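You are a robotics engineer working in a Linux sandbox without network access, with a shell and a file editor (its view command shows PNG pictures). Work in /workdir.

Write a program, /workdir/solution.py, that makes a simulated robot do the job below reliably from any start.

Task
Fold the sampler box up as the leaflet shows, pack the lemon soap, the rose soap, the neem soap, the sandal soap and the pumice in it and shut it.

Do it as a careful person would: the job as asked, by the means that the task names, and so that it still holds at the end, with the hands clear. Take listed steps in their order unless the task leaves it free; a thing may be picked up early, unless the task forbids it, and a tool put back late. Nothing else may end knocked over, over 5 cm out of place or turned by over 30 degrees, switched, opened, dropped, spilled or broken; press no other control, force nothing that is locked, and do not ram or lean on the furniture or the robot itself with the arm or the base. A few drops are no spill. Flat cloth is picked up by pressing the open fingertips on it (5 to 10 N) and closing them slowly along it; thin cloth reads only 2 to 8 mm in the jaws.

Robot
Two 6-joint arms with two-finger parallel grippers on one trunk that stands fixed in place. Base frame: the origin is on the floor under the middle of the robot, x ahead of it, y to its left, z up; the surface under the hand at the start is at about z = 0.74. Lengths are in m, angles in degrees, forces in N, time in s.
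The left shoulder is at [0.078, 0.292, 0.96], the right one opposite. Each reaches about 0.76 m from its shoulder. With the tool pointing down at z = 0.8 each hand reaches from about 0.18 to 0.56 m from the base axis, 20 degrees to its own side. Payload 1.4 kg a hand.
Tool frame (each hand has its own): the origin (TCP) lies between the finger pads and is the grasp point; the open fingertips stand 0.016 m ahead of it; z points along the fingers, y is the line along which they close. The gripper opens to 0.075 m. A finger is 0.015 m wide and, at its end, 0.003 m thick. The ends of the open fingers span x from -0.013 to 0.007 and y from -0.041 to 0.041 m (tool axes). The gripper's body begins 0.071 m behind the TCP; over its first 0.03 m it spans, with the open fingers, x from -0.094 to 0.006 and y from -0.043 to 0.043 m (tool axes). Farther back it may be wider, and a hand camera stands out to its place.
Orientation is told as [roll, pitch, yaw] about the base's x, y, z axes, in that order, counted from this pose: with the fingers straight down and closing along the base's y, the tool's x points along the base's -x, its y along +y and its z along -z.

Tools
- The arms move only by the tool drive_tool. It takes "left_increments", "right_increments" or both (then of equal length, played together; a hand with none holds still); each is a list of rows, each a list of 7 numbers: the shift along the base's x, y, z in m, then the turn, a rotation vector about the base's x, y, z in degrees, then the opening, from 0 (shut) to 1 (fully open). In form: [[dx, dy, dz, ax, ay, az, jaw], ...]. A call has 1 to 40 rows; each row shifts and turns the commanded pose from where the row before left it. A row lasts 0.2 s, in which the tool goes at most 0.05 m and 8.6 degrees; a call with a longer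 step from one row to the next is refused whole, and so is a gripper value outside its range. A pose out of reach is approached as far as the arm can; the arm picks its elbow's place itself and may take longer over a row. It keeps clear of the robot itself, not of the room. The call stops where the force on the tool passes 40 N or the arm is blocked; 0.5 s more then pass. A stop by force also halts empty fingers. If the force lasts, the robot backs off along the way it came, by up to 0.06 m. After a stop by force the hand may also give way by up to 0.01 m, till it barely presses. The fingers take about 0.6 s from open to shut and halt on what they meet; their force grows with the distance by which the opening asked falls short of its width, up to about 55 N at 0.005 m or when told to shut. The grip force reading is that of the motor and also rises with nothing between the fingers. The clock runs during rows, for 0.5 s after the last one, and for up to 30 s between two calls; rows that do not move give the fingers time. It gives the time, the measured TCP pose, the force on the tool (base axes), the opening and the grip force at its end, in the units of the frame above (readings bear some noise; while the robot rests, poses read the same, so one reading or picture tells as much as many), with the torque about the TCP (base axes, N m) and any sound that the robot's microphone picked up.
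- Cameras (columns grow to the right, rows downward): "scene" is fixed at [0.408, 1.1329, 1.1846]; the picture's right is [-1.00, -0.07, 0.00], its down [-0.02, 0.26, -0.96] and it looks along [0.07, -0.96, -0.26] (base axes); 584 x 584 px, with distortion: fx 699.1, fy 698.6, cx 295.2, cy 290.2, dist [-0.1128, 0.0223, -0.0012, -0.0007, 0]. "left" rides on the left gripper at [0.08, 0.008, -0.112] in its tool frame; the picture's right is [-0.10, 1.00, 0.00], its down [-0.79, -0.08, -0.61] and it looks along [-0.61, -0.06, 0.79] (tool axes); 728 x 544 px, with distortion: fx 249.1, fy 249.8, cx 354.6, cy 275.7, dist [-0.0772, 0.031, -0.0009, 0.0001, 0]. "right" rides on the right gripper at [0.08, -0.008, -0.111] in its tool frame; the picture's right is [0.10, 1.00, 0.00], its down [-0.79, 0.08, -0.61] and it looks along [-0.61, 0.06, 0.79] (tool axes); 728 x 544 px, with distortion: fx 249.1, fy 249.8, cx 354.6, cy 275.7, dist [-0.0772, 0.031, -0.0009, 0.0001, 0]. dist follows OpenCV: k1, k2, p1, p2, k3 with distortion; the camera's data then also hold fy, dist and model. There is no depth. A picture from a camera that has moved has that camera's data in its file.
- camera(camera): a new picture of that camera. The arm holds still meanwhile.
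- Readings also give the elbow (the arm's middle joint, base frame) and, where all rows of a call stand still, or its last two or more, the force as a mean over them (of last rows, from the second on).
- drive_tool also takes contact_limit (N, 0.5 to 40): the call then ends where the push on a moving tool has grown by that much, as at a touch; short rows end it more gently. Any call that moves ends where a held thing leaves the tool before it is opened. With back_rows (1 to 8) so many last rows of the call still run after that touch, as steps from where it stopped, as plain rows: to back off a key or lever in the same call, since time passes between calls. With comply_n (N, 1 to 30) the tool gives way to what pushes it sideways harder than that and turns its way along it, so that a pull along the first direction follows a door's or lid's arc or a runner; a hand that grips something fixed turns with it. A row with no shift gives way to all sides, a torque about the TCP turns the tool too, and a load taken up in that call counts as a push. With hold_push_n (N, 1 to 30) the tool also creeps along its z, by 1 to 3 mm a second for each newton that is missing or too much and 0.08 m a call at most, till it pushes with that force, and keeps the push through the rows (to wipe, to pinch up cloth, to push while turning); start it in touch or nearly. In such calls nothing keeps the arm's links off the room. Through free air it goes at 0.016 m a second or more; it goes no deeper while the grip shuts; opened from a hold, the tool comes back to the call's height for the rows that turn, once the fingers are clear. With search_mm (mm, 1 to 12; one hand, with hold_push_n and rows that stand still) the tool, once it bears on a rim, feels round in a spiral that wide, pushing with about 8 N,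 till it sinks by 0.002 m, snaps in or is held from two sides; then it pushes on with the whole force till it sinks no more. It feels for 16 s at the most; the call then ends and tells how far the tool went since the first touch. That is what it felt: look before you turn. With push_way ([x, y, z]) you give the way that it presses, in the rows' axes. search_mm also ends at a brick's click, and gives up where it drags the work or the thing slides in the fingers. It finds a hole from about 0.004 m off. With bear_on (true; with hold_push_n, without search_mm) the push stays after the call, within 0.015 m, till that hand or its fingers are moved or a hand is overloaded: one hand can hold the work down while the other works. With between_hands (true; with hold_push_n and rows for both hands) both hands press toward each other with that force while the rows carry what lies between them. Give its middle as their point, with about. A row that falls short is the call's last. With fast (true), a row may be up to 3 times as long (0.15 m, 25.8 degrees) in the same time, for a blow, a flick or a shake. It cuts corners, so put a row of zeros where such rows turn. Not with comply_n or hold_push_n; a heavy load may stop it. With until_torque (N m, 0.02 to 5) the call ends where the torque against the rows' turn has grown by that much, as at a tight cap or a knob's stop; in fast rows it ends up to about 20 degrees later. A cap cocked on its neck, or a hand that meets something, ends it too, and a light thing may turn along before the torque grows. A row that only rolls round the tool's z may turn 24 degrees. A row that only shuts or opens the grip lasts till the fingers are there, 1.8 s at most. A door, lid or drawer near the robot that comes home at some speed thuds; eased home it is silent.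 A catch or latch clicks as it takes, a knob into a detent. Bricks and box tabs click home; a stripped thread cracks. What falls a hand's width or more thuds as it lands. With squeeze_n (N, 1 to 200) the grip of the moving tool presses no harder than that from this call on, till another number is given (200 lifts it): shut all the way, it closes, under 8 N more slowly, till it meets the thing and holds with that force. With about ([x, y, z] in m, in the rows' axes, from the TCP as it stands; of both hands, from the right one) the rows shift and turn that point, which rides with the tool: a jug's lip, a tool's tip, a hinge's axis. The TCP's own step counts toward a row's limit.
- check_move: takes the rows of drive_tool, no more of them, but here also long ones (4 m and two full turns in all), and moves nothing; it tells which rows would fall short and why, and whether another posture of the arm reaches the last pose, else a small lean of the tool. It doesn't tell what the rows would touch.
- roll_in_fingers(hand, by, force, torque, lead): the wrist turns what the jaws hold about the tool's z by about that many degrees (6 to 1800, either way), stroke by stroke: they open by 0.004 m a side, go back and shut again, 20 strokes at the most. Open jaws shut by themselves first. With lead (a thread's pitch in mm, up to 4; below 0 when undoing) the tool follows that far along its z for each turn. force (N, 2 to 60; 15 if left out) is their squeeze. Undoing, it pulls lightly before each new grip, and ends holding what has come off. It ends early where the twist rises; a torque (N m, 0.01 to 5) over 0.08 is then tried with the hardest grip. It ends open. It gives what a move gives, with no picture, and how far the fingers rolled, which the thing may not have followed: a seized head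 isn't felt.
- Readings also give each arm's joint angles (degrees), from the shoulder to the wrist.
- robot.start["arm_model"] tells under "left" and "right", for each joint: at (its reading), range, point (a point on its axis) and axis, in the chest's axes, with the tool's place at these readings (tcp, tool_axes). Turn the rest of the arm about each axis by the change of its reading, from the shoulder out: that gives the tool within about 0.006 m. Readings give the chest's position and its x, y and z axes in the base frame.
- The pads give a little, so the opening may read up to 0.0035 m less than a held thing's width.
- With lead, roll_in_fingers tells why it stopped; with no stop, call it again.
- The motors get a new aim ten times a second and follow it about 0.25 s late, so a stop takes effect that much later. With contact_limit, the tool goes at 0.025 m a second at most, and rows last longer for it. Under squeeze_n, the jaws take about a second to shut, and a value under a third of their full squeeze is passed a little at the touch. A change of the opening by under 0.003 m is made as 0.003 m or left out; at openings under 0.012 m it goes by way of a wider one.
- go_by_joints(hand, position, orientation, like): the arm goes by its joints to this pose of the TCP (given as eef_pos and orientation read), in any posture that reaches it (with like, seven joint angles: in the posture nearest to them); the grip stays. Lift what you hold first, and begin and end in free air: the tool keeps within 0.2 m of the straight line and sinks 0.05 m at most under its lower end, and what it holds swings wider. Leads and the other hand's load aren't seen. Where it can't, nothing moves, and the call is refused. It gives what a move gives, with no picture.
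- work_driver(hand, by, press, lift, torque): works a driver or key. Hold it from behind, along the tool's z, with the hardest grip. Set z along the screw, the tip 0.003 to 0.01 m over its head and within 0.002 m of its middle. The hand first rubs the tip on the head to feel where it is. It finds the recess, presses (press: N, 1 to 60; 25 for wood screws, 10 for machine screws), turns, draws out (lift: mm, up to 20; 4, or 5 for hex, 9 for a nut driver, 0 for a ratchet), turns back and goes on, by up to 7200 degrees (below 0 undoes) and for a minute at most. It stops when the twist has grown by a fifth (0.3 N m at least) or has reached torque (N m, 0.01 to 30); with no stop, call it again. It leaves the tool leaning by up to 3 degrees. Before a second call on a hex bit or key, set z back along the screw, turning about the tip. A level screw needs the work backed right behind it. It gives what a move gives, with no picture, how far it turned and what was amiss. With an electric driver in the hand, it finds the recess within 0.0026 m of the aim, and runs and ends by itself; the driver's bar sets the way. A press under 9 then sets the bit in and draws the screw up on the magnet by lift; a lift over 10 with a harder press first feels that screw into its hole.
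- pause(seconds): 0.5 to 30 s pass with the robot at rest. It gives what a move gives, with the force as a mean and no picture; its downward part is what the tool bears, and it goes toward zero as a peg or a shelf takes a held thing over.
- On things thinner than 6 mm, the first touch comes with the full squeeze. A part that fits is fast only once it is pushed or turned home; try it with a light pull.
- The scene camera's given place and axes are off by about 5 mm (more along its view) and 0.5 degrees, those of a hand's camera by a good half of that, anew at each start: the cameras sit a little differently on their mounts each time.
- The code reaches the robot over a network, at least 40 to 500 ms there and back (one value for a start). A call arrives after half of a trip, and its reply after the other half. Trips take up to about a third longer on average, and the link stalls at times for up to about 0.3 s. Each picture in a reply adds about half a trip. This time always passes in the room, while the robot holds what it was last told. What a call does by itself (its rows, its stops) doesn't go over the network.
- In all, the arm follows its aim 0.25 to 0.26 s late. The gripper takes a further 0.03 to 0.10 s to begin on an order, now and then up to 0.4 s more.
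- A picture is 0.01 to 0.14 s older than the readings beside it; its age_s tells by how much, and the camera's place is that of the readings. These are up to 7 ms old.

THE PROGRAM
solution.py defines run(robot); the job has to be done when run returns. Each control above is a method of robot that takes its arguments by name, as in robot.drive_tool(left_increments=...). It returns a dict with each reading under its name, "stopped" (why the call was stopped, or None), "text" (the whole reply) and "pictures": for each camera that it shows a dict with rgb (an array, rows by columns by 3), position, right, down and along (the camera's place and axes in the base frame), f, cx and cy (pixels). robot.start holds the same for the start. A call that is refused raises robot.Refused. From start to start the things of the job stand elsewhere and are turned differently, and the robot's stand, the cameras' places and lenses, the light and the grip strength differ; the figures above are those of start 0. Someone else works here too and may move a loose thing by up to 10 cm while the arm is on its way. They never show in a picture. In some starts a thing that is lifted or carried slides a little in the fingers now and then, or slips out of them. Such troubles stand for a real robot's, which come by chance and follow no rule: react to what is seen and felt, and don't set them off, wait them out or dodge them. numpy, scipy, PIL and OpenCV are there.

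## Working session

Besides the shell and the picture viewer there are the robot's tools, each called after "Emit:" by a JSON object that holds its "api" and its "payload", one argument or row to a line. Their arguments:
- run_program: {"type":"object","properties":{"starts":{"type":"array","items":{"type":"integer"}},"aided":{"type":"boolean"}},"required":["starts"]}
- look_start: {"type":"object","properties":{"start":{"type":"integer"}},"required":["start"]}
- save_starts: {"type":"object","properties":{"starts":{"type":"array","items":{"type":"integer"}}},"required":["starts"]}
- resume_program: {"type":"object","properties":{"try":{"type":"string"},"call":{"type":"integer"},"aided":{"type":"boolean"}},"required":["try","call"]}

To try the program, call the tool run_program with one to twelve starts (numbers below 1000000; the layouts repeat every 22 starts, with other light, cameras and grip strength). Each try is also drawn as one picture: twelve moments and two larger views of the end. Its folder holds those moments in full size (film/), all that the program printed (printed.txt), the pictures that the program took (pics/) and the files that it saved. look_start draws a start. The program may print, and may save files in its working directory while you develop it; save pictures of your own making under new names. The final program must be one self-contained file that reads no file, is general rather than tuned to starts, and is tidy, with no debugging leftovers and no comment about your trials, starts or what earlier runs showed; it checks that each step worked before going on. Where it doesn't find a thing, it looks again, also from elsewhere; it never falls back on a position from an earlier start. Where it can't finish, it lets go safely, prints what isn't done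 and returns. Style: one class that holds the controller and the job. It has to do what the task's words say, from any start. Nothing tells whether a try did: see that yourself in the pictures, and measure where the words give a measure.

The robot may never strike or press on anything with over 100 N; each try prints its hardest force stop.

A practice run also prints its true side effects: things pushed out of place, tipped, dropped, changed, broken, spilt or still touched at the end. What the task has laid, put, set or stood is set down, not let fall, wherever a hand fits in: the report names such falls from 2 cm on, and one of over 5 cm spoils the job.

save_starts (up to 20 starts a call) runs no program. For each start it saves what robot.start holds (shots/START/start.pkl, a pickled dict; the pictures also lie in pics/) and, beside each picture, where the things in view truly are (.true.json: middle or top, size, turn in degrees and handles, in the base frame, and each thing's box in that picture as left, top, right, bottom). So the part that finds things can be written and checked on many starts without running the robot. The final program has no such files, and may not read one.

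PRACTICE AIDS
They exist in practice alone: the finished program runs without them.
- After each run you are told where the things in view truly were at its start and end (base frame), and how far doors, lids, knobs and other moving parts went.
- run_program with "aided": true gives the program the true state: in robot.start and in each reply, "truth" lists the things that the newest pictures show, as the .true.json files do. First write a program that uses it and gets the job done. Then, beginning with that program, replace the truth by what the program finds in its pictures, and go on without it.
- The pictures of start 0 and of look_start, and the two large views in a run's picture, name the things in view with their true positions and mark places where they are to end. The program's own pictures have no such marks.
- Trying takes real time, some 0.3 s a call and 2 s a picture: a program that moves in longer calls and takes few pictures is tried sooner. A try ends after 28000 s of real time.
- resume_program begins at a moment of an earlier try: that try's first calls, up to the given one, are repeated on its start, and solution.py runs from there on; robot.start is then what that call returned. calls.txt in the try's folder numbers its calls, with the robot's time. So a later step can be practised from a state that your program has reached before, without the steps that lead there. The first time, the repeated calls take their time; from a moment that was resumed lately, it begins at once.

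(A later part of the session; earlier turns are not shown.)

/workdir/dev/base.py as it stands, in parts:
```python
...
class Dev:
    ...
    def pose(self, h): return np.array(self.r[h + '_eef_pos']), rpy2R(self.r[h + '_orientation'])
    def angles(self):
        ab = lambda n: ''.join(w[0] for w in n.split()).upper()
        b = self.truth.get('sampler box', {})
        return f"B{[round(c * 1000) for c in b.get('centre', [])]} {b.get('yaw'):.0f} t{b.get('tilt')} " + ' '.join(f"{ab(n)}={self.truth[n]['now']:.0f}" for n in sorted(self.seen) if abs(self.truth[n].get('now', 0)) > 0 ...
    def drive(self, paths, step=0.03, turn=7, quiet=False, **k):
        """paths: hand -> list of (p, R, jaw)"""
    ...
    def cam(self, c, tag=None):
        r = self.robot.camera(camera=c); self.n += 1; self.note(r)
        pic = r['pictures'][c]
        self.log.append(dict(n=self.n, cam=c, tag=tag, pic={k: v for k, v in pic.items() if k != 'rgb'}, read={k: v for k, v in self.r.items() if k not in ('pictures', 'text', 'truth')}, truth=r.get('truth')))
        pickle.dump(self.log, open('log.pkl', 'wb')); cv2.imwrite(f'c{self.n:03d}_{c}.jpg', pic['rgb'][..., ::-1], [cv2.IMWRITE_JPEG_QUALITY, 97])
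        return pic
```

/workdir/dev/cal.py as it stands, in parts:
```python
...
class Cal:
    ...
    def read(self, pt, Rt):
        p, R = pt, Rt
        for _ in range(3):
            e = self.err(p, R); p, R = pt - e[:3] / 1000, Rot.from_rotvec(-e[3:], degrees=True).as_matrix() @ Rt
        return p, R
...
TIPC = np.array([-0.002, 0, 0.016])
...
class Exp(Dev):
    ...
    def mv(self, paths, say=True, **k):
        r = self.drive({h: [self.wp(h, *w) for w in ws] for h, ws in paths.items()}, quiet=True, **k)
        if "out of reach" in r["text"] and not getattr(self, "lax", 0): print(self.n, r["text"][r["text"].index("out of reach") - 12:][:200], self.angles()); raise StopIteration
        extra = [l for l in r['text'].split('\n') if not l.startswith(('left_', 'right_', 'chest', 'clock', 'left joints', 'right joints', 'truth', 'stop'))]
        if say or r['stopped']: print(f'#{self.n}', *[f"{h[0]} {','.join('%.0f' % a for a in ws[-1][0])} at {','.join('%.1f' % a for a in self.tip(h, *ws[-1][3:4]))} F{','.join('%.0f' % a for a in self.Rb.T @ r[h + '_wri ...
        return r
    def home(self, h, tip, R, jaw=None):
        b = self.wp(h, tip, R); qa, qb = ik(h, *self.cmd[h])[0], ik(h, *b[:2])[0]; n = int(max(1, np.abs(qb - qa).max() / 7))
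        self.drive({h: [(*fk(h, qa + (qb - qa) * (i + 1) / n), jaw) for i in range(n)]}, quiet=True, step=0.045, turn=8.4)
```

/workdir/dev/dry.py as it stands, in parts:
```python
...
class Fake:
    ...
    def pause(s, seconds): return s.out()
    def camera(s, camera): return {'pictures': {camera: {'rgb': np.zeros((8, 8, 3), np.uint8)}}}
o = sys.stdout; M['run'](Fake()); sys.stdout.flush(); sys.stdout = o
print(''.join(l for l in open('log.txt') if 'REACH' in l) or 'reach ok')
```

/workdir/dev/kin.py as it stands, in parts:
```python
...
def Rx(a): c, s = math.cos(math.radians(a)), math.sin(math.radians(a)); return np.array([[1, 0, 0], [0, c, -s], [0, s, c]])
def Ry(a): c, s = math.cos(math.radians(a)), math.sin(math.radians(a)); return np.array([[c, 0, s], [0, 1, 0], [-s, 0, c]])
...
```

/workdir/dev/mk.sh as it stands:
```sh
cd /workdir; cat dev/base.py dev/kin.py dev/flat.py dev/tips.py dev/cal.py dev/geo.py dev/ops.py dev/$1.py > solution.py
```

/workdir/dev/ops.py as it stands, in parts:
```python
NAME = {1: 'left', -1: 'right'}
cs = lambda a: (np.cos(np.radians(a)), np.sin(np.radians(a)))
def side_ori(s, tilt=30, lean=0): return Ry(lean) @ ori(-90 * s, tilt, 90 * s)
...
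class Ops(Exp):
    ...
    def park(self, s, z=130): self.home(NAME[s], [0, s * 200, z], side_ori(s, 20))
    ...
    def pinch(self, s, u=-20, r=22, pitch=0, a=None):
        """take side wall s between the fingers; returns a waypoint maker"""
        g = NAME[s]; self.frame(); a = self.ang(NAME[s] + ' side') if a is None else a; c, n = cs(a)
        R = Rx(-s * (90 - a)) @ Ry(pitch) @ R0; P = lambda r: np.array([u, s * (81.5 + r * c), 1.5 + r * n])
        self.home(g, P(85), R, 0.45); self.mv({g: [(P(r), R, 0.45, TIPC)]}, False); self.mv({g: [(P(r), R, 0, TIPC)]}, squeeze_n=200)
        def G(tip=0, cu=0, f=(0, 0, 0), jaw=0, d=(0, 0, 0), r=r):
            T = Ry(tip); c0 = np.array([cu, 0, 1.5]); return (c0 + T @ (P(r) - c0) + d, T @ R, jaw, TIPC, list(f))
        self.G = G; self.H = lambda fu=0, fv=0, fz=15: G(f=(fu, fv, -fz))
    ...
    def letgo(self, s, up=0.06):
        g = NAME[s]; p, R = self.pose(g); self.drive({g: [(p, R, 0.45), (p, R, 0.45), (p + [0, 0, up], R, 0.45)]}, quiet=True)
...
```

```bash
cd /workdir; cat dev/flat.py dev/tips.py dev/calmodel.py dev/calfit.py; for i in 9 10 11 12 13 14 15 16 17 18 19 22; do echo "--- e$i"; cat dev/e$i.py; done
```

```text
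from scipy.optimize import least_squares
# half outline (mm), front to back, v>0
HALF = np.array([[-166,0],[-166,28],[-169,29],[-169,62],[-166,63],[-166,76.5],[-120.2,79.3],[-113.6,79.3],[-113.6,83],[-62,83],[-62,85.5],[-119.5,85.5],[-119.5,119],[-100,129],[-61,129],[-61,130.5],[61,130.5],[61,128],[97.5,128],[117,118],[117,85.5],[62,85.5],[62,82],[114,82],[114,77],[119,77],[122,87],[129,96],[139,104],[151,111],[164,117.3],[210,117.3],[225,77],[232.9,77],[232.9,71.5],[273,60],[273,0]],float)
def outline(H): return np.vstack([H[1:-1], (H[1:-1]*[1,-1])[::-1]])/1000
def chroma(rgb):
    f=cv2.GaussianBlur(rgb.astype(np.float32),(0,0),0.6)
    return (f[...,0]-f[...,2])/(f.sum(2)+30), f.mean(2)
def campose(pic,x):
    q=dict(pic); R=Rot.from_rotvec(x[3:]).as_matrix()
    for k in ('right','down','along'): q[k]=R@np.array(pic[k])
    q['position']=np.array(pic['position'])+x[:3]; return q
def samples(H,step=0.003):
    O=outline(H); out=[]
    for i in range(len(O)):
        a,b=O[i],O[(i+1)%len(O)]; L=np.linalg.norm(b-a)
        if L<0.008: continue
        t=(b-a)/L; n=np.array([-t[1],t[0]])
        for s in np.linspace(0.002,L-0.002,max(2,int(L/step))):
            p=a+t*s
            if 0.080<abs(p[1])<0.0865 and abs(p[0])<0.1165 and abs(t[0])>0.9: continue
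            out.append([*p,*t,*n,i])
    return np.array(out)
def measure(pic,C,I,S,Rb,pb,rng):
    P=np.c_[S[:,:2],np.zeros(len(S))]@Rb.T+pb; T=np.c_[S[:,2:4],np.zeros(len(S))]@Rb.T; N=np.c_[S[:,4:6],np.zeros(len(S))]@Rb.T
    face=((pic['position']-P)*N).sum(1)>0
    P[:,2]=np.where(face,0.740,0.743)
    d=P-pic['position']; ok=(d@pic['along'])/np.linalg.norm(d,axis=1)>0.45
    uv=proj(pic,P); t=proj(pic,P+T*1e-4)-uv; t/=np.linalg.norm(t,axis=1)[:,None]; n=np.c_[-t[:,1],t[:,0]]
    n*=np.sign(((proj(pic,P+N*1e-4)-uv)*n).sum(1))[:,None]
    s=np.arange(-rng-3,rng+3.01,0.5); X=(uv[:,None]+s[None,:,None]*n[:,None]).astype(np.float32)
    c=cv2.remap(C,X[...,0],X[...,1],cv2.INTER_LINEAR,borderValue=np.nan); i=cv2.remap(I,X[...,0],X[...,1],cv2.INTER_LINEAR,borderValue=np.nan)
    g=c[:,:-4]-c[:,4:]; g=np.nan_to_num(g); g[:,:4]=0; g[:,-4:]=0; k=g.argmax(1); r=np.arange(len(S))
    w=np.clip(g-0.5*g.max(1)[:,None],0,None)*(abs(np.arange(g.shape[1])[None]-k[:,None])<=4); off=(w*s[2:-2]).sum(1)/(w.sum(1)+1e-9)
    ok&=(g[r,k]>0.04)&(i[r,np.clip(k+8,0,len(s)-1)]>60)&np.isfinite(c).all(1)
    return P[ok],n[ok],(uv+off[:,None]*n)[ok],ok,face
def fitcam(pic,rgb,H,Rb,pb,x=None):
    C,I=chroma(rgb); S=samples(H); x=np.zeros(6) if x is None else x
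    for rng in (30,20,12,7,4,3):
        P,n,m,ok,face=measure(campose(pic,x),C,I,S,Rb,pb,rng)
        f=lambda x: np.r_[((proj(campose(pic,x),P)-m)*n).sum(1),x[:3]/0.02,x[3:]/0.1]
        res=least_squares(f,x,loss='cauchy',f_scale=max(0.5,rng/8),x_scale=[1e-3]*3+[5e-3]*3); x=res.x
    return x,res.fun[:-6],S[ok],face[ok],P,n,m
def find_tips(pic, rgb, p, R, w):
    """pixel places of the two near fingertip corners"""
    g = cv2.GaussianBlur(rgb.astype(np.float32).mean(2), (0, 0), 0.5); out = []
    for s in (1, -1):
        c = proj(pic, p + R @ [0.004, s * (w / 2 + 0.001), 0.016])[0]; x0, y0 = int(c[0]) - 22, int(c[1]) - 20
        sub = cv2.resize(g[y0:y0 + 50, x0:x0 + 44], None, fx=4, fy=4, interpolation=cv2.INTER_CUBIC)
        lo = np.percentile(sub[-30:], 10); hi = np.median(sub[:30])
        m = (sub < lo + 0.5 * (min(hi, np.percentile(sub[:120], 40)) - lo)).astype(np.uint8)
        n, lab = cv2.connectedComponents(m); k = np.bincount(lab[-1][m[-1] > 0], minlength=1).argmax()
        ys, xs = np.nonzero(lab == k); top = ys.min()
        if k == 0 or top < 8 or hi - lo < 30 or np.ptp(xs[ys < top + 12]) > 34: return None
        out.append([x0 + (xs[ys < top + 8].mean() + 0.5) / 4 - 0.5, y0 + (top + 0.0) / 4 - 0.5])
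    return np.array(out)
def tip_place(pic, uv, R, w):
    d = pixray(pic, uv); t = np.linalg.lstsq(np.c_[d[0], -d[1]], R[:, 1] * (w + 0.0035), rcond=None)[0]
    return np.array(pic['position']) + (d[0] * t[0] + d[1] * t[1]) / 2
for f in ('base','kin','flat'): exec(open(f'/workdir/dev/{f}.py').read())
import sys
M=pickle.load(open(sys.argv[1]+'/M.pkl','rb'))
def torq(h,q):
    p,R,(sh,el,wr,w5),(R1,R2,R3,R4,R5)=fk(h,q,True)
    ms=[(1.0,(sh+el)/2),(1.0,(el+wr)/2),(0.45,(wr+w5)/2),(0.4,w5),(0.55,w5+R@[0.0,0,0.08])]
    ax=[R1[:,1],R1[:,1],R1[:,1],-SG[h]*R4[:,0]]; pts=[sh,el,wr,w5]; first=[0,1,2,4]
    return np.r_[0,[sum(m*np.cross(c-o,[0,0,-9.8])@a for m,c in ms[f:]) for a,o,f in zip(ax,pts,first)],0]
def basis(h,q):
    """twists at the tcp (mm, deg) for each candidate error"""
    p,R,(sh,el,wr,w5),(R1,R2,R3,R4,R5)=fk(h,q,True); b=np.array([0.06,0.3*SG[h],0.92]); tq=torq(h,q)
    tw=lambda a,o: np.r_[np.cross(a,p-o)*17.453,a]
    J=[tw(a,o) for a,o in zip([-SG[h]*np.array([0,0,1.]),R1[:,1],R1[:,1],R1[:,1],-SG[h]*R4[:,0],-SG[h]*R[:,2]],[b,sh,el,wr,w5,w5])]
    lin=lambda a: np.r_[a,0,0,0]; I=np.eye(3); cam=p+R@[0.08,0,-0.112]
    B={'q':(J,4),'c':([lin(a) for a in R.T],3),'r':([tw(a,cam) for a in R.T],0.4),'w':([lin(a) for a in I]+[tw(I[2],[0.35,0,0.74])],1),
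       'b':([lin(a) for a in I],10),'t':([tw(a,b) for a in I[:2]],2),'g':([J[i]*tq[i] for i in range(1,5)],1),
       'p':([J[i]*np.tanh(tq[i]/0.05) for i in range(1,5)],1),
       'k':([J[i]*np.radians(q[i]) for i in range(6)],3),'s':([J[i]*f(np.radians(q[i])) for i in range(6) for f in (np.sin,np.cos)],2),
       'S':([J[i]*f(2*np.radians(q[i])) for i in range(6) for f in (np.sin,np.cos)],1),
       'l':([lin(a) for Rk in (R1,R2,R3,R4,R5) for a in Rk.T],5),
       'a':([tw(Rk[:,i],o) for Rk,o,ii in ((R1,sh,(0,)),(R2,el,(0,2)),(R3,wr,(0,2)),(R4,w5,(2,)),(R5,w5,(1,))) for i in ii],2),
       'T':([tw(a,p) for a in R.T],4),'W':([tw(a,p) for a in I],4)}
    return B
for h in HANDS:
    MM=[m for m in M if m[0]['cam']==h and m[0]['tag']=='blank']; Y=[]; Bs=[]
    for l,x,P,n,m in MM:
        p,R=np.array(l['read'][h+'_eef_pos']),rpy2R(l['read'][h+'_orientation']); pic=l['pic']
        dR=Rot.from_rotvec(x[3:]).as_matrix(); pt=pic['position']+x[:3]+dR@(p-pic['position'])
        Y.append(np.r_[(pt-p)*1000,np.degrees(x[3:])]); q=ik(h,p,R)[0]; Bs.append((basis(h,q),basis(h,(q+ik(h,pt,dR@R)[0])/2) if 0 else None))
    Y=np.array(Y); W=1/np.array([0.6,0.6,0.6,0.1,0.1,0.1])
    print(h,len(Y),'raw mean',np.round(Y.mean(0),1),'sd',np.round(Y.std(0),2))
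    for use in sys.argv[2:]:
        A=np.array([np.array([v*B[k][1] for k in use for v in B[k][0]]).T for B,_ in Bs])
        def fit(idx):
            a=(A[idx]*W[None,:,None]).reshape(-1,A.shape[2]); return np.linalg.solve(a.T@a+np.eye(a.shape[1]),a.T@(Y[idx]*W).ravel())
        z=fit(np.arange(len(Y))); E=np.array([Y[i]-A[i]@fit(np.delete(np.arange(len(Y)),i)) for i in range(len(Y))])
        print('  ',use,'LOO',np.round(np.sqrt((E**2).mean(0)),2))
        if use==sys.argv[-1]:
            i=0
            for k in use: n=len(Bs[0][0][k][0]); print('      ',k,np.round(z[i:i+n]*Bs[0][0][k][1],2)); i+=n
for f in ('base','kin','flat'): exec(open(f'/workdir/dev/{f}.py').read())
import sys,glob
d=sys.argv[1]
L=pickle.load(open(d+'/log.pkl','rb'))
b=[t for t in L[0]['truth'] if t['name']=='sampler box'][0]
Rb=Rz(b['yaw']+90); pb=np.array(b['centre'][:2]+[0.7415]); M=[]; last={}
for l in L:
    im=cv2.imread(f"{d}/c{l['n']:03d}_{l['cam']}.jpg"); pic=l['pic']; h=l['cam']
    p,R=np.array(l['read'][h+'_eef_pos']),rpy2R(l['read'][h+'_orientation'])
    x0=None
    if h in last:
        w,dt=last[h]; x0=np.r_[p+dt+Rot.from_rotvec(w).as_matrix()@(pic['position']-p)-pic['position'],w]
    x,r,S,face,P,n,m=fitcam(pic,im[...,::-1],HALF,Rb,pb,x0)
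    dR=Rot.from_rotvec(x[3:]).as_matrix(); dt=pic['position']+x[:3]+dR@(p-pic['position'])-p
    good=np.median(abs(r))<0.35 and len(r)>120
    if l['tag']=='play' or not good: print(l['n'],h[0],p,'dtcp',np.round(dt*1000,1),'rot',np.round(np.degrees(x[3:]),2),len(r),'%.2f'%np.median(abs(r)))
    k=abs(r)<1.2
    if good: M.append((l,x,P[k],n[k],m[k])); last[h]=(x[3:],dt)
pickle.dump(M,open(d+'/M.pkl','wb'))
--- e9
def run(robot):
    D = Exp(robot); D.cam('scene')
    L = ori(0, 30, 90); H = lambda fv, fz=-15, z=2: ([0, 45, z], L, 0, TIPC, [0, fv, fz])
    D.home('right', [0, -150, 80], ori(0, 0, -90), 0); D.home('left', [0, 45, 80], L, 0)
    D.mv({'left': [([0, 45, 10], L), ([0, 45, 3], L)]}); D.mv({'left': [H(0)]}, step=0.006); D.cam('scene'); D.frame()
    for kind, tilt, N in [('out', 0, 8), ('out', 5, 8), ('out', 10, 8), ('out', 16, 8), ('out', 5, 14), ('out', 10, 14), ('out', 10, 5), ('pad', 4, 8), ('pad', 10, 8), ('half', 0, 8), ('half', 8, 8)]:
        Rr = ori(0, tilt, -90); off = np.array([-0.002, 0.0025, 0.016]); j = 0
        if kind == 'pad': off = np.array([-0.002, -0.0375, 0.016]); j = 1
        if kind == 'half': Rr = ori(-90, tilt, -90); off = np.array([0.004, 0, 0.016])
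        if kind == 'half': Rr = ori(30, tilt, -90); off = np.array([0.004, 0.0025, 0.016])
        W = lambda p, f=None: (list(p), Rr, j, off, f)
        D.mv({'right': [W([0, -136, 20]), W([0, -136, 5])]}, False); D.mv({'right': [W([0, -134, 0], [0, 0, -2])]}, False, step=0.004)
        D.mv({'right': [W([0, -130.5, 0], [0, 3, -2]), W([0, -130.5, 0], [0, N, -3])], 'left': [H(0), H(-N * 0.8)]}, False, step=0.004)
        out = []
        for z in (0, 1.5, 3, 4.5, 6, 8, 10):
            if z: D.mv({'right': [W([0, -130.5 + z * z / 98, z], [0, N, min(3, z / 3)])]}, False, step=0.002)
            t = D.tip('right', off); F = D.Rb.T @ D.r['right_wrist_force']; e = 49 * np.sin(np.radians(D.truth['right side']['now']))
            out.append(f"v{-t[1]:.0f} z{t[2]:.1f} e{e:.1f} F{-F[1]:.0f},{-F[2]:.0f}")
            if t[1] > -122: break
        D.mv({'right': [W([0, -138, 12])], 'left': [H(0)]}, False, step=0.01)
        print(kind, tilt, N, ' | '.join(out), 'rest', D.truth['right side']['now'])
        W = lambda p, f=None: (list(p), ori(0, 0, -90), 0, TIPC, f)
        D.mv({'right': [W([0, -138, 25]), W([0, -120, 25]), W([0, -120, 3], [0, 0, -4])]}, False); D.mv({'right': [W([0, -120, 25]), W([0, -138, 25])]}, False); D.frame(); print('   flat', D.truth['right side']['now'])
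--- e10
def run(robot):
    D = Ops(robot, (20, 34))
    D.H = lambda: ([0, -25, 2], side_ori(-1), 0, np.array([0.004, 0, 0.016]), None)
    D.unhold(-1); D.hold(-1, 0, -45, f=14)
    D.ear(1, -1); D.cam('scene')
    if D.ang('left front ear') < 45: return
    D.ear(1, 1); D.cam('right'); D.park(1); D.unhold(-1); D.park(-1)
    D.hold(1, 0, 45, f=14); D.ear(-1, -1); D.ear(-1, 1); D.park(-1); D.cam('right'); D.cam('scene')
--- e11
def run(robot):
    D = Ops(robot, (21, 81)); off = np.array([0.004, 0, 0.016]); L = side_ori(1)
    D.mv({'left': [([0, 45, 2], L, 0, off, [4, 0, -10]), ([50, 45, 2], L, 0, off, [4, 0, -10])]}, step=0.008); D.frame()
    D.H = lambda: ([0, 45, 2], L, 0, off, None); D.unhold(1); D.hold(1, 25, 38, 35); H = D.H
    h, g = 'right', 'left'; off = np.array([0.002, -0.0025, 0.016]); N = 8; v = -10
    T = lambda lean, tilt=10: side_ori(-1, tilt, lean)
    print(T(0) @ off)
    W = lambda d, z, R, fi=0, fz=0: ([-d, v, z], R, 0, off, [fi, 0, fz])
    def E(a, R, fi, fz, r=101.5, dz=0):
        c, n = cs(a); return W(64.5 + r * c + 1.5 * n, 1.5 + r * n - 1.5 * c + dz, R, fi, fz)
    D.home(h, [-174, v, 90], T(0), 0); D.mv({h: [W(173, 20, T(0)), W(173, 5, T(0))]}); D.mv({h: [W(171, -1, T(0))]}, step=0.004)
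    D.mv({h: [W(166, 0, T(0), 3, -2), W(166, 0, T(0), N, -3)], g: [H(), H(-N * 0.7)]}, step=0.004)
    for a in (5, 10, 15, 20, 25, 30):
        D.mv({h: [E(a, T(a * 0.9), N, 1.5)]}, step=0.003)
    D.mv({h: [W(175, 45, T(10))], g: [H()]}, step=0.01); D.cam('scene')
--- e12
def run(robot):
    D = Ops(robot, (21, 81)); off = np.array([0.004, 0, 0.016]); L = side_ori(1)
    D.H = lambda: ([0, 45, 2], L, 0, off, None); D.unhold(1); D.park(-1); D.pinch(1, pitch=10); G = D.G
    for a in (10, 20, 30, 40, 50, 60):
        D.mv({'left': [G(-a + 5, -64.5, (0, 0, -6)), G(-a, -64.5, (0, 0, -6))]}, step=0.006)
    D.pause(5); D.cam('scene')
    D.mv({'left': [G(-a, -64.5, (0, 0, -3)) for a in range(55, -1, -5)]}, step=0.008); D.mv({'left': [D.H()]}); D.cam('scene')
--- e13
import re
def run(robot):
    D = Ops(robot); out = []
    D.drive({'right': [([0.3, -0.45, 1.0], R0, 0)], 'left': [([0.35, 0.1, 0.95], R0, 0)]}, quiet=True)
    h = 'left'; p0, Rc = D.cmd[h]
    for y in (0.0, 0.15, 0.3):
      for name, R in (('def', R0), ('def-30', Ry(-30) @ R0), ('def-55', Ry(-55) @ R0), ('side', side_ori(1, 20)), ('side-30', side_ori(1, 20, -30)), ('roll', ori(0, 45, 90))):
        for z in (0.76, 0.80, 0.85):
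            a = np.array([0.42, y, z]); w = Rot.from_matrix(R @ Rc.T).as_rotvec(degrees=True)
            rows = [[*(np.array([0.42, y, 0.95]) - p0), *w, 0], [0, 0, z - 0.95, 0, 0, 0, 0]] + [[-0.007, 0, 0, 0, 0, 0, 0]] * 38
            r = robot.check_move(left_increments=[[float(x) for x in q] for q in rows])
            m = re.search(r'row (\d+): ([^;]*); short by ([\d.]+)', r['text'])
            if not out: print(r['text'], [k for k in r])
            if m:
                k = int(m[1]); p = a - [0.007 * (k - 2), 0, 0]; out.append((p, R, m[2], float(m[3])))
                P = arm_parts(h, p, R, 0); 
                low = {n: v[v[:, 2] < 0.93] for n, v in P.items()}; n = min((n for n in low if len(low[n])), key=lambda n: low[n][:, 0].min())
                print(y, name, z, k, round(p[0], 3), m[2][-22:], m[3], n, low[n][low[n][:, 0].argmin()])
            else: print(y, name, z, r['text'][:100])
    pickle.dump(out, open('probe.pkl', 'wb'))
--- e14
def run(robot):
    D = Ops(robot, (21, 81)); off = np.array([0.004, 0, 0.016]); L = side_ori(1)
    D.H = lambda: ([0, 45, 2], L, 0, off, None); D.unhold(1); D.park(-1); D.pinch(1, u=-10, pitch=10); G = D.G
    D.mv({'left': [G(d=(50, 0, 1))]}, step=0.01)
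    D.mv({'left': [G(-a, -64.5, (0, 0, -6), d=(50, 0, 0)) for a in range(5, 61, 5)]}, step=0.008)
    D.pause(5)
    D.mv({'left': [G(-a, -64.5, (0, 0, -3), d=(50, 0, 0)) for a in range(55, -1, -5)] + [G(f=(0, 0, -15), d=(50, 0, 0))]}, step=0.008)
    D.front(-1, D.ang('front wall'))
--- e15
def run(robot):
    D = Ops(robot, (20, 34)); s = 1; h = 'left'; off = np.array([-0.002, -s * 0.0025, 0.016])
    W = lambda d, z, R, fi=0, fz=0: ([0, s * d, z], R, 0, off, [0, -s * fi, fz])
    def E(a, R, fi, fz, r=49, dz=0):
        c, n = cs(a); return W(81.5 + r * c + 1.5 * n, 1.5 + r * n - 1.5 * c + dz, R, fi, fz)
    T = lambda t: ori(0, t, 90 * s); F = lambda a, f=4: E(a, T(20), f * cs(a)[1], f * cs(a)[0], 38)
    D.mv({h: [W(110, 70, T(10)), F(60, 0)]}, False)
    D.mv({h: [F(a) for a in (80, 100, 112, 124, 136)]}, step=0.006)
    for a in (142, 148, 154, 160, 166): D.mv({h: [F(a, 8)]}, step=0.003)
    D.pause(8); D.cam('scene')
    D.mv({h: [F(a, 0) for a in (150, 135, 120, 100, 80, 60)] + [W(110, 70, T(10))]}, step=0.015); D.pause(2)
--- e16
def run(robot):
    D = Ops(robot); D.park(-1); D.hold(1, 0, 25); D.wall(-1); D.unhold(1); D.park(1); D.park(-1); D.hold(-1, 0, -25); D.wall(1); D.unhold(-1); D.park(1)
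    D.hold(-1, 0, -45); D.ear(1, -1); D.ear(1, 1); D.park(1); D.unhold(-1); D.park(-1); D.hold(1, 0, 45); D.ear(-1, -1); D.ear(-1, 1); D.park(-1); D.unhold(1); D.cam('scene')
    D.pinch(1, u=-10, pitch=10); G = D.G
    D.mv({'left': [G(d=(50, 0, 1))]}, step=0.01)
    D.mv({'left': [G(-a, -64.5, (0, 0, -6), d=(50, 0, 0)) for a in range(5, 61, 5)]}, step=0.008)
    D.pause(5)
    D.mv({'left': [G(-a, -64.5, (0, 0, -3), d=(50, 0, 0)) for a in range(55, -1, -5)] + [G(f=(0, 0, -15), d=(50, 0, 0))]}, step=0.008)
    D.front(-1, D.ang('front wall'))
--- e17
def run(robot):
    D = Ops(robot, (27, 85))
    D.front(-1, D.ang('front wall'))
--- e18
def run(robot):
    D = Ops(robot, (30, 46)); off = np.array([0.004, 0, 0.016]); D.H = lambda: ([0, -45, 2], side_ori(-1), 0, off, None)
    D.ear(1, 1); D.park(1); D.unhold(-1); D.park(-1); D.hold(1, 0, 45); D.ear(-1, -1); D.ear(-1, 1); D.park(-1); D.unhold(1); D.cam('scene')
    D.pinch(1, u=5, pitch=5, a=90); G = D.G
    D.mv({'left': [G(d=(55, 0, 1))]}, step=0.01)
    D.mv({'left': [G(-a, -64.5, (0, 0, -6), d=(55 + a * 0.6, 0, 0)) for a in range(5, 56, 5)]}, step=0.008)
    D.pause(5)
    D.mv({'left': [G(-a, -64.5, (0, 0, -3), d=(55 + a * 0.6, 0, 0)) for a in range(50, -1, -5)] + [G(f=(0, 0, -15), d=(55, 0, 0))]}, step=0.008)
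    if D.truth['sampler box']['tilt'] < 5: D.front(-1, D.ang('front wall'))
--- e19
def run(robot):
    D = Ops(robot, (31, 97)); h = 'right'; s = -1; v = 42; off = np.array([0.003, 0, 0.016]); R = side_ori(s, 23)
    def say(): print('    w', D.r[h + '_gripper_width'], 'grip', D.r[h + '_grip_force'], [l for l in D.r['text'].split('\n') if 'sound' in l or 'click' in l or 'hear' in l])
    D.mv({h: [([-54, s * v, 20], R, 0.42, off), ([-54, s * v, 11], R, 0.42, off)]}, step=0.004); say()
    for f in (15, 30, 200):
        D.mv({h: [([-58, s * v, 11], R, 0, off)]}, squeeze_n=f); say()
    D.pause(1); say()
    D.mv({h: [([-61.2, s * v, 11], R, 0.4, off), ([-61.2, s * v, 90], R, 0.4, off)]}); say(); D.cam(h)
--- e22
def run(robot):
    D = Ops(robot, (32, 101)); h = 'right'; s = -1; v = 42; off = np.array([0.003, 0, 0.016]); R = side_ori(s, 23)
    def say(): print('    w', D.r[h + '_gripper_width'], 'grip', D.r[h + '_grip_force'], D.sounds(), [D.truth[k]['now'] for k in ('front wall', 'wall top', 'inner wall')])
    W = lambda z, f=0, j=0: ([-60, s * v, z], R, j, off, [0, 0, -f])
    D.mv({h: [W(10, 15)]}, step=0.002); say()
    D.mv({h: [W(10, 15)]}, squeeze_n=20); say()
    D.mv({h: [W(9, 15)]}, squeeze_n=12); say()
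    D.mv({h: [W(8, 12)]}, squeeze_n=8); say()
    D.mv({h: [W(7, 8)]}, squeeze_n=5); say()
    D.mv({h: [W(7, 0, 0.4), W(90, 0, 0.4)]}); say()
    D.letgo(1); D.park(1)
    D.home(h, [-20, -40, 45], ori(0, 0, 0) @ Rz(0), 1) if 0 else None
    D.home('right', [-30, -30, 75], side_ori(s, 10, 15), 1); D.cam(h)
```

View /workdir/start0/pics/000_scene.png

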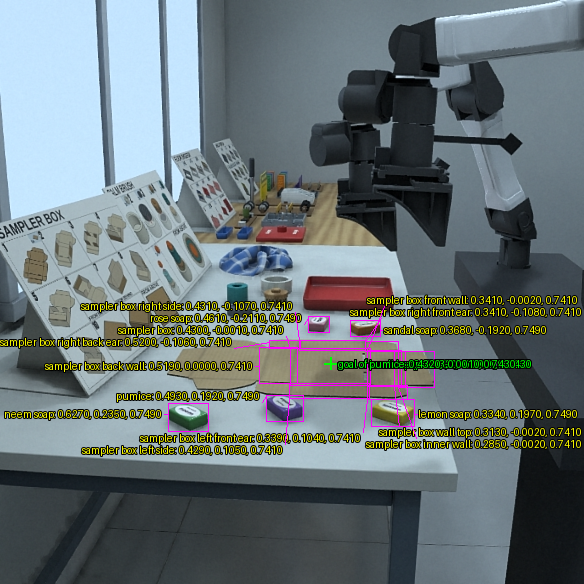

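```bash
cd /workdir; for i in 23 24 25 26 27 28 29 30; do echo "--- e$i"; cat dev/e$i.py; done; cat dev/env.py; cat runs/038*/log.txt | head -30; ls -la --time-style=full-iso runs/031*/ | head -20
```

```text
--- e23
def run(robot):
    D = Ops(robot, (35, 107)); D.letgo(1); D.park(1); D.backfold(-1, 62); D.cam('scene')
    D.park(-1); D.cam('right'); print(D.angles()); D.truth.setdefault('lid', {'now': 0})
    D.wing1(-1); D.cam('right')
--- e24
def run(robot):
    D = Ops(robot, (35, 107)); D.letgo(1); D.park(1); D.raise_lid(1); D.home('right', [-20, -190, 130], side_ori(-1, 45, -15), 0); D.lid()
    D.wing_turn(-1); D.lid(); D.wing_press(-1); D.cam('scene')
--- e25
def run(robot):
    D = Ops(robot, (39, 144)); D.terse = 1; D.lid(); p, R = D.cur('left'); D.mv({'left': [(p, R, 0.5), (p, R, 0.5), (p + [0, 80, 0], R, 0.5)]}); D.lid()
    D.wing_turn(1); D.lid(); D.wing_press(1); D.lid(); D.regrip(1); D.slip(-1); D.lid()
    D.flap_turn(-1); D.lid(); D.flap_press(-1); D.cam('scene'); print(D.angles())
--- e26
def run(robot):
    D = Ops(robot, (40, 188)); D.terse = 1; D.lid(); s = -1; h = 'right'
    R = Ry(90) @ side_ori(s, 30)
    def W(x, n, w, f=(0, 0)): return ([x, s * 20, n], R, w / 75, np.array([0.001, np.sign(R[2, 1]) * w / 2000, 0.016]), [f[0], 0, f[1]])
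    def A(g, w=0, r=28, f=2.5, over=0):
        c, n = cs(g); return W(119.2 + r * c + 1.5 * n, r * n - 1.5 * c + over * c, w, (-f * n, f * c))
    D.mv({h: [W(140, 28, 55), A(90, 55), A(105, 55), A(120, 50)]}, step=0.008)
    for g in (110, 100, 90, 80, 70): D.mv({h: [A(g, 55, f=0)]}, step=0.002)
    D.pause(10)
    D.mv({h: [W(170, 35, 55)]})
    R = Ry(90) @ side_ori(s, 60)
    def W(v, n, w, f=(0, 0)): return ([62, s * v, n], R, w / 75, np.array([-0.005, np.sign(R[2, 1]) * w / 2000, 0.016]), [0, s * f[0], f[1]])
    def A(g, w=0, r=28, f=2, over=0):
        c, n = cs(g); return W(77 + r * c + 1.5 * n, r * n - 1.5 * c + over * c, w, (-f * n, f * c))
    a = W(135, 28, 55); D.home(h, a[0] + np.array([40, 0, 0]), a[1], a[2]); D.mv({h: [a, W(97, 28, 55)]})
    D.mv({h: [A(90, 55), A(105, 55), A(120, 50)]}, step=0.008)
    for g in (110, 100, 90, 80, 70): D.mv({h: [A(g, 55, f=0)]}, step=0.002)
    D.pause(10); D.cam('scene')
--- e27
def run(robot):
    D = Ops(robot, (43, 212)); D.terse = 1; D.frame(); D.lax = 0
    D.home('left', [-60, 170, 130], side_ori(1, 30)); D.home('right', [0, -170, 200], R0); D.shut(-1); D.cam('right')
    D.mv({'left': [([-76, 70, 38], side_ori(1, 55, 0), 0, TIP0), ([-60, 150, 110], side_ori(1, 45, 5), 0, TIP0)]})
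    D.mv({'right': [D.W(91, 90, 20, 0)]}, step=0.003); print(D.sounds()); D.cam('right'); D.pause(5)
    p, R2 = D.cur('right'); D.mv({'right': [D.W(91, 90, 5, 0), D.W(91, 80, 0, 0), D.W(91, 60, 0, 0)]}, step=0.002); D.cam('right'); D.mv({'right': [(p + [40, 0, 80], R2, 0.9)]})
    D.pause(5); D.cam('scene'); print(D.angles())
--- e28
def run(robot):
    D = Ops(robot, (50, 231)); D.terse = 1; D.frame(); D.lax = 0; off = np.array([0.004, 0, 0.016]); D.pb[0] += 0.003
    def W(b, l, f=0, r=30, ft=0):
        c, n = cs(b + l); nn = np.array([-n, 0, c]); p = np.array([64.5 + 49.2 * cs(b)[0] + r * c, 30, 1.5 + 49.2 * cs(b)[1] + r * n]) - 1.5 * nn
        return (p, R0, 0.9, off, list(f * nn + ft * np.array([c, 0, n])))
    Rg = side_ori(1, 50, -6); S = lambda u, z, f=0: ([u, 48, z], Rg, 0, TIP0, [f, 0, 0])
    D.mv({'left': [S(-78, 42), S(-76, 68), S(-57, 68, 1.5)]}, step=0.006)
    D.mv({'right': [W(90, 76, 4)]}, step=0.002); D.cam('scene'); D.mv({'left': [S(-76, 68)]}, step=0.006)
    for b, l in ((90, 80), (90, 85), (90, 90)): D.mv({'right': [W(b, l, 4)]}, step=0.003); print(D.sounds())
    D.cam('right'); D.mv({'right': [W(90, 90, 18)]}, step=0.003); print(D.sounds()); D.cam('right'); D.pause(5)
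    D.mv({'left': [([-60, 150, 110], side_ori(1, 45, 5), 0, TIP0)]})
    D.mv({'right': [W(90, 90, 5), W(90, 80, 0), W(90, 60, 0)]}, step=0.002); D.cam('right'); p, R2 = D.cur('right'); D.mv({'right': [(p + [40, 0, 40], R2, 0.9)]})
    D.pause(5); D.cam('scene'); D.terse = 0; print(D.angles())
--- e29
def run(robot):
    D = Ops(robot, (54, 198)); D.terse = 1; D.frame(); D.home('right', [30, -230, 200], R0)
    D.mv({'left': [([0, 10, 90], side_ori(1, 10), 0, TIP0)]})
    D.home('left', [-60, 170, 130], side_ori(1, 30)); D.shut(-1, r=22)
--- e30
def run(robot):
    D = Ops(robot, (55, 211)); D.terse = 1; D.frame(); D.lax = 1; off = np.array([0.004, 0, 0.016])
    def W(l, f=0, r=32, ft=0, b=90):
        c, n = cs(b + l); nn = np.array([-n, 0, c]); p = np.array([64.5 + 49.2 * cs(b)[0] + r * c, 15, 1.5 + 49.2 * cs(b)[1] + r * n]) - 1.5 * nn
        return (p, R0, 0.9, off, list(f * nn + ft * np.array([c, 0, n])))
    for l in (36, 42, 50, 57): D.mv({'right': [W(l, 4, ft=1)]}, step=0.003)
    def F(l, g, f=0, r=30, gap=0, pitch=-12):
        a = 90 + l; c, n = cs(a + g); nn = np.array([-n, 0, c]); p = np.array([64.5 + 119.2 * cs(a)[0] + r * c, 45, 50.7 + 119.2 * cs(a)[1] + r * n]) - (3.5 + gap) * nn
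        return (p, side_ori(1, 55, pitch), 0, TIP0, list(f * nn))
    a = F(57, 58, gap=14); D.mv({'left': [([-80, 85, 45], side_ori(1, 55, 0), 0, TIP0), ([-80, 100, 110], side_ori(1, 55, -12), 0, TIP0), (a[0] + [0, 40, 0],) + a[1:], a]}); D.cam('right')
    for l, g, f, fa in ((58, 65, 1.5, 4), (59, 78, 3, 5), (61, 90, 4, 6), (65, 101, 5, 7), (72, 101, 5, 7), (75, 99, 4, 7)):
        D.mv({'left': [F(l, g, f, 30 if l < 70 else 26)], 'right': [W(l, fa, ft=f * 0.8)]}, step=0.003)
    D.cam('scene'); a = F(75, 99, gap=15, r=26); D.mv({'left': [a], 'right': [W(76, 6, ft=2)]}, step=0.004)
    for l in (82, 88, 91): D.mv({'right': [W(l, 9, ft=1.5)]}, step=0.003)
    D.mv({'left': [([-60, 150, 110], side_ori(1, 45, 5), 0, TIP0)]}); D.cam('right')
    for l, f in ((90, 4), (88, 0), (80, 0), (60, 0)): D.mv({'right': [W(l, f)]}, step=0.002)
    D.pause(20); D.cam('scene'); D.terse = 0; print(D.angles())
import sys, glob
for f in ('base','kin','flat','tips','cal','geo'): exec(open(f'/workdir/dev/{f}.py').read())
def rundir(n): return sorted(glob.glob('/workdir/runs/*'))[-1] if n == 'last' else glob.glob(f'/workdir/runs/{int(n):03d}_*')[0]
def cal20():
    C = {h: Cal(h) for h in HANDS}
    for h, d in pickle.load(open('/workdir/runs/008_start20/cal.pkl', 'rb')).items(): C[h].__dict__ = d
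    return C
#112 r 10,-82,22 at 8.4,-80.5,21.3 F-1,-0,-0   B[404, -83, 742] -91 t0 BW=2 FW=90 IW=99 LBE=88 LFE=90 LS=90 RBE=90 RS=90 WT=80
#113 r -35,-82,22 at -34.8,-81.7,20.9 F2,1,2   B[362, -85, 742] -91 t0 FW=90 IW=99 LBE=88 LFE=90 LS=90 RBE=90 RS=90 WT=80
#114 r -71,-82,69 at -74.6,-81.4,66.3 F1,0,-1   B[334, -83, 787] -90 t44 BW=-1 FW=90 IW=99 LBE=88 LFE=90 RBE=90 RS=90 WT=80
#116 l 61,136,154 at 59.9,136.3,155.5 F2,1,-0   B[334, -83, 787] -90 t44 BW=-1 FW=90 IW=99 LBE=88 RBE=90 RS=90 WT=80
#118 l 61,56,154 at 59.6,55.7,154.0 F-2,1,1   B[334, -83, 787] -90 t44 BW=-1 FW=90 IW=99 LBE=88 RBE=90 RS=90 WT=80
#120 l 33,56,173 at 33.5,55.7,170.3 F-1,0,1   B[334, -83, 787] -90 t44 BW=7 FW=90 IW=99 LBE=88 L=6 RBE=90 RS=90 WT=80
#122 r -35,-82,22 at -37.6,-85.8,20.6 F-22,2,9 l 19,56,96 at 28.9,69.0,87.0 F19,1,-4  the right forearm leant on something, up to 15 N B[334, -89, 752] -74 t6 BW=23 FW=90 IW=99 LBE=88 L=54 LF=-81 RBE=88 RS=92 WT=80
#123 pause 3 B[334, -90, 752] -74 t6 BW=22 FW=90 IW=99 LBE=88 L=54 LF=-80 RBE=88 RS=92 WT=80
B[334, -90, 752] -74 t6 BW=22 FW=90 IW=99 LBE=88 L=54 LF=-80 RBE=88 RS=92 WT=80
B[356, -89, 752] -81 t8 BW=26 FW=90 IW=99 LBE=88 LLW=-2 L=57 LF=-51 RBE=88 RS=92 WT=80
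B[320, -84, 751] -90 t8 BW=27 LBE=88 LLW=-2 LS=90 L=53 LF=-47 RBE=88 RLW=-4 WT=80
   lid [ 0.424 -0.083  0.789] [ 0.02 -0.02  1.  ] [0.   1.   0.02] 53.4
#130 r 58,-102,-22 at 55.5,-101.1,-20.7 F-0,-0,-1   B[318, -83, 751] -90 t8 BW=27 LBE=88 LLW=-2 LS=90 L=54 LF=-47 RBE=88 RLW=-4 RS=92
#132 r 58,-101,19 at 55.9,-101.0,18.0 F0,-3,-4   B[303, -80, 751] -93 t8 BW=27 LBE=88 LLW=-1 LS=90 L=53 LF=-47 RBE=88 RLW=11 RS=92
#133 r 58,-92,27 at 56.1,-93.3,21.8 F-0,-4,-3   B[298, -77, 750] -94 t7 BW=27 LBE=88 LLW=-1 LS=90 L=53 LF=-47 RBE=88 RLW=14 RS=92
#134 r 58,-78,27 at 57.0,-80.2,20.2 F-0,-2,-1   B[293, -74, 749] -94 t7 BW=27 LBE=88 LS=90 L=53 LF=-47 RBE=88 RLW=12 RS=92
#135 r 58,-55,22 at 58.1,-55.9,11.6 F0,-6,-2   B[291, -71, 749] -94 t6 BW=27 LBE=88 LS=90 L=53 LF=-47 RBE=88 RLW=8 RS=92
#137 r 58,-42,20 at 52.7,-51.4,7.8 F0,-12,-5   B[289, -65, 748] -93 t4 BW=27 LBE=88 LS=90 L=54 LF=-47 RBE=88 RLW=6 RS=92
#138 r 58,-42,5 at 53.1,-48.6,0.4 F0,-5,-2   B[295, -70, 749] -93 t5 BW=27 LBE=88 LS=90 L=54 LF=-47 RBE=88 RLW=6 RS=92
#139 pause 3 B[295, -70, 749] -93 t5 BW=27 LBE=88 LS=90 L=54 LF=-47 RBE=88 RLW=6 RS=92
0.0
total 1936
drwxr-xr-x  4 agent agent    4096 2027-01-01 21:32:49.082966632 +0000 .
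drwxr-xr-x 56 agent agent    4096 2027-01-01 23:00:33.571188679 +0000 ..
-rw-r--r--  1 agent agent   98994 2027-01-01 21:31:07.176860283 +0000 c082_scene.jpg
-rw-r--r--  1 agent agent  112541 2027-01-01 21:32:22.333807860 +0000 c100_right.jpg
-rw-r--r--  1 agent agent    2109 1970-01-01 00:00:00.000000000 +0000 calls.txt
drwxr-xr-x  2 agent agent    4096 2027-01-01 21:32:49.014966629 +0000 film
-rw-r--r--  1 agent agent 1044775 1970-01-01 00:00:00.000000000 +0000 film.png
-rw-r--r--  1 agent agent    8684 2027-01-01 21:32:22.326965503 +0000 log.pkl
-rw-r--r--  1 agent agent    3533 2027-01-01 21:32:21.530965469 +0000 log.txt
drwxr-xr-x  2 agent agent    4096 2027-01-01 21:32:22.292389170 +0000 pics
-rw-r--r--  1 agent agent       0 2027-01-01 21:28:37.015506290 +0000 printed.txt
-rw-r--r--  1 agent agent   28102 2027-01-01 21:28:36.709910101 +0000 solution.py
-rw-r--r--  1 agent agent  648216 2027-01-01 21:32:22.336253462 +0000 states.pkl
```

```bash
cd /workdir; sed -i 's#dev/ops.py dev/\$1.py#dev/box.py dev/ops.py dev/lid.py dev/$1.py#' dev/mk.sh
cat > dev/lid.py <<'EOF'
def lidT(b, l, t=0):
    c0 = np.array([-66, 0, 1.5]); T = Ry(-t)
    return c0 + T @ (np.array([64.5 + 49.2 * cs(b)[0], 0, 1.5 + 49.2 * cs(b)[1]]) - c0), T @ Ry(-b - l)
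def wingW(s, F, g=0, w=0, out=0, f=(0, 0, 0), al=50, s0=62, lam=0, sh=0):
    o, L = F; T = Rx(s * g)
    return (o + L @ (np.array([s0, s * 77, -sh]) + T @ [0, s * (12 + out), 0]), L @ T @ Ry(90 - lam) @ side_ori(s, al), w / 75, TIPC, list(f))
def flapW(s, F, g=0, w=0, out=0, al=38, v=25):
    o, L = F; T = Ry(-g); R = Ry(90) @ side_ori(s, al)
    return (o + L @ (np.array([119.2, 0, 0]) + T @ ([12, s * v, 0] - out * R[:, 2])), L @ T @ R, w / 75, TIPC)
class Lid(Ops):
    def seenlid(self):
        self.cam('scene'); t = self.truth['lid']; o, c, a = (np.array(t[k], float) for k in ('pivot', 'centre', 'axis')); x = (c - o) / np.linalg.norm(c - o); y = -a - (-a @ x) * x; y /= np.linalg.norm(y)
        F = self.Rb.T @ (o - self.pb) * 1000, self.Rb.T @ np.c_[x, y, np.cross(x, y)]
        print('   lid', 'lid' in self.seen, np.round(F[0]), 'abs %.0f' % np.degrees(np.arctan2(F[1][2, 0], F[1][0, 0])), 'yaw %.1f' % np.degrees(np.arctan2(-F[1][0, 1], F[1][1, 1])), self.angles()); return F
    def up(self, s, x0=0.35, tr=45):
        h, g = NAME[s], NAME[-s]; self.pinch(-s, u=-5, r=20, pitch=13, a=90); G = self.G; d = np.array([(x0 - self.pb[0]) * 1000, 0, 0])
        self.mv({g: [G(d=d)]}, step=0.012); self.mv({g: [G(-a, -66, (0, 0, -1), d=d) for a in np.linspace(0, tr, 5)[1:]]})
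        self.pb = self.pb + self.Rb @ d / 1000; F = lidT(0, 0, tr)
        a, b = wingW(s, F, w=60, out=70, lam=20, sh=10), wingW(s, F, w=60, lam=20, sh=10)
        self.home(h, a[0] + [0, 0, 20], a[1], a[2]); self.mv({h: [a, b]})
        self.mv({h: [wingW(s, lidT(5, 5, tr), w=25, lam=10), wingW(s, lidT(10, 10, tr))]}, squeeze_n=200); self.cam('scene')
        p, R = self.pose(g); self.drive({g: [(p, R, 0.4), (p, R, 0.4), (p - 0.05 * R[:, 2], R, 0.4)]}, quiet=True, squeeze_n=200)
        self.home(g, [-20, -s * 200, 150], side_ori(-s, 45, -10), 0.6)
        self.mv({h: [wingW(s, lidT(10 + 38 * t, 10 + 38 * t, tr * (1 - t))) for t in np.linspace(0, 1, 6)[1:]]}); F = self.seenlid()
        a = wingW(-s, F, w=45, out=60); self.home(g, a[0], a[1], a[2]); self.mv({g: [wingW(-s, F, w=45)]}); self.mv({g: [wingW(-s, F)]})
        both = lambda b, l, f=0: {NAME[k]: [wingW(k, lidT(b, l), f=(0, 0, -f))] for k in (1, -1)}
        for b, l, f in ((60, 58, 0.5), (72, 66, 1.5), (82, 60, 3), (90, 52, 3)): self.mv(both(b, l, f), step=0.01)
        self.pause(3); self.seenlid()
        for b, l in ((75, 48), (62, 42), (52, 38)): self.mv(both(b, l), False, step=0.01)
        self.seenlid()
    def wings(self, s, F, top=105, keep=False):
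        h = NAME[s]
        self.mv({h: [wingW(s, F, g) for g in np.linspace(0, top, 9)[1:]]}); self.pause(3); self.seenlid()
        self.mv({h: [wingW(s, F, 85), wingW(s, F, 62)]}, turn=4)
    def wingoff(self, s, F):
        self.mv({NAME[s]: [wingW(s, F, 62, 30), wingW(s, F, 62, 30), wingW(s, F, 62, 30, 45), wingW(s, F, 30, 30, 70)]})
    def flap(self, s, F, top=106):
        h, g = NAME[s], NAME[-s]; a = flapW(s, F, 0, 40, 65); self.home(h, a[0], a[1], a[2]); self.mv({h: [flapW(s, F, 0, 40)]}); self.mv({h: [flapW(s, F)]}, False)
        ts = np.linspace(0, 1, 9)[1:]; Ft = lambda t: lidT(52 - 14 * t, 38 - 14 * t)
        self.mv({h: [flapW(s, Ft(t), top * t) for t in ts], g: [wingW(-s, Ft(t), 62) for t in ts]}); self.pause(3); self.seenlid(); F = Ft(1)
        self.mv({h: [flapW(s, F, 85), flapW(s, F, 64)]}, turn=4); self.mv({h: [flapW(s, F, 64, 30), flapW(s, F, 64, 30), flapW(s, F, 64, 30, 55), flapW(s, F, 30, 30, 70)]})
        self.wingoff(-s, F)
EOF
cat > dev/e31.py <<'EOF'
def run(robot):
    D = Lid(robot, (35, 107)); D.terse = 1; D.lax = 1; D.letgo(1); D.park(1); D.up(1)
    F = lidT(52, 38); D.wings(-1, F); D.wings(1, F); D.wingoff(-1, F); D.flap(-1, F); D.pause(3); D.seenlid()
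EOF
sh dev/mk.sh e31; sed -i 's/print(.REACH gap., g\[0\], .*/print("REACH gap", g[0], {h: np.round(s.P[h][0], 3) for h in s.P})/' dev/dry.py
cat > /tmp/patch.py <<'EOF'
s=open('/workdir/dev/dry.py').read()
if 'seenlid' not in s:
    s=s.replace("o = sys.stdout;", "M['Lid'].seenlid = lambda self: M['lidT'](48, 48)\no = sys.stdout;"); open('/workdir/dev/dry.py','w').write(s)
EOF
python3 /tmp/patch.py; python3 dev/dry.py 35 107
```

```text
REACH gap (np.float64(4.2), 'cam', 'beam') {'left': array([0.413, 0.109, 0.892]), 'right': array([ 0.303, -0.169,  0.806])}
REACH gap (np.float64(4.2), 'cam', 'beam') {'left': array([0.471, 0.078, 0.938]), 'right': array([ 0.303, -0.169,  0.806])}
REACH gap (np.float64(4.2), 'cam', 'beam') {'left': array([0.468, 0.007, 0.921]), 'right': array([ 0.303, -0.169,  0.806])}
REACH gap (np.float64(4.2), 'cam', 'beam') {'left': array([0.436, 0.007, 0.946]), 'right': array([ 0.303, -0.169,  0.806])}
```

```bash
cd /workdir; sed -i 's/def up(self, s, x0=0.35/def up(self, s, x0=0.36/' dev/lid.py; sh dev/mk.sh e31; python3 dev/dry.py 35 107
```

```text
   REACH left [111.9788 159.     185.3366] [ 14.  56.  41.  87.  35. -74.]
```

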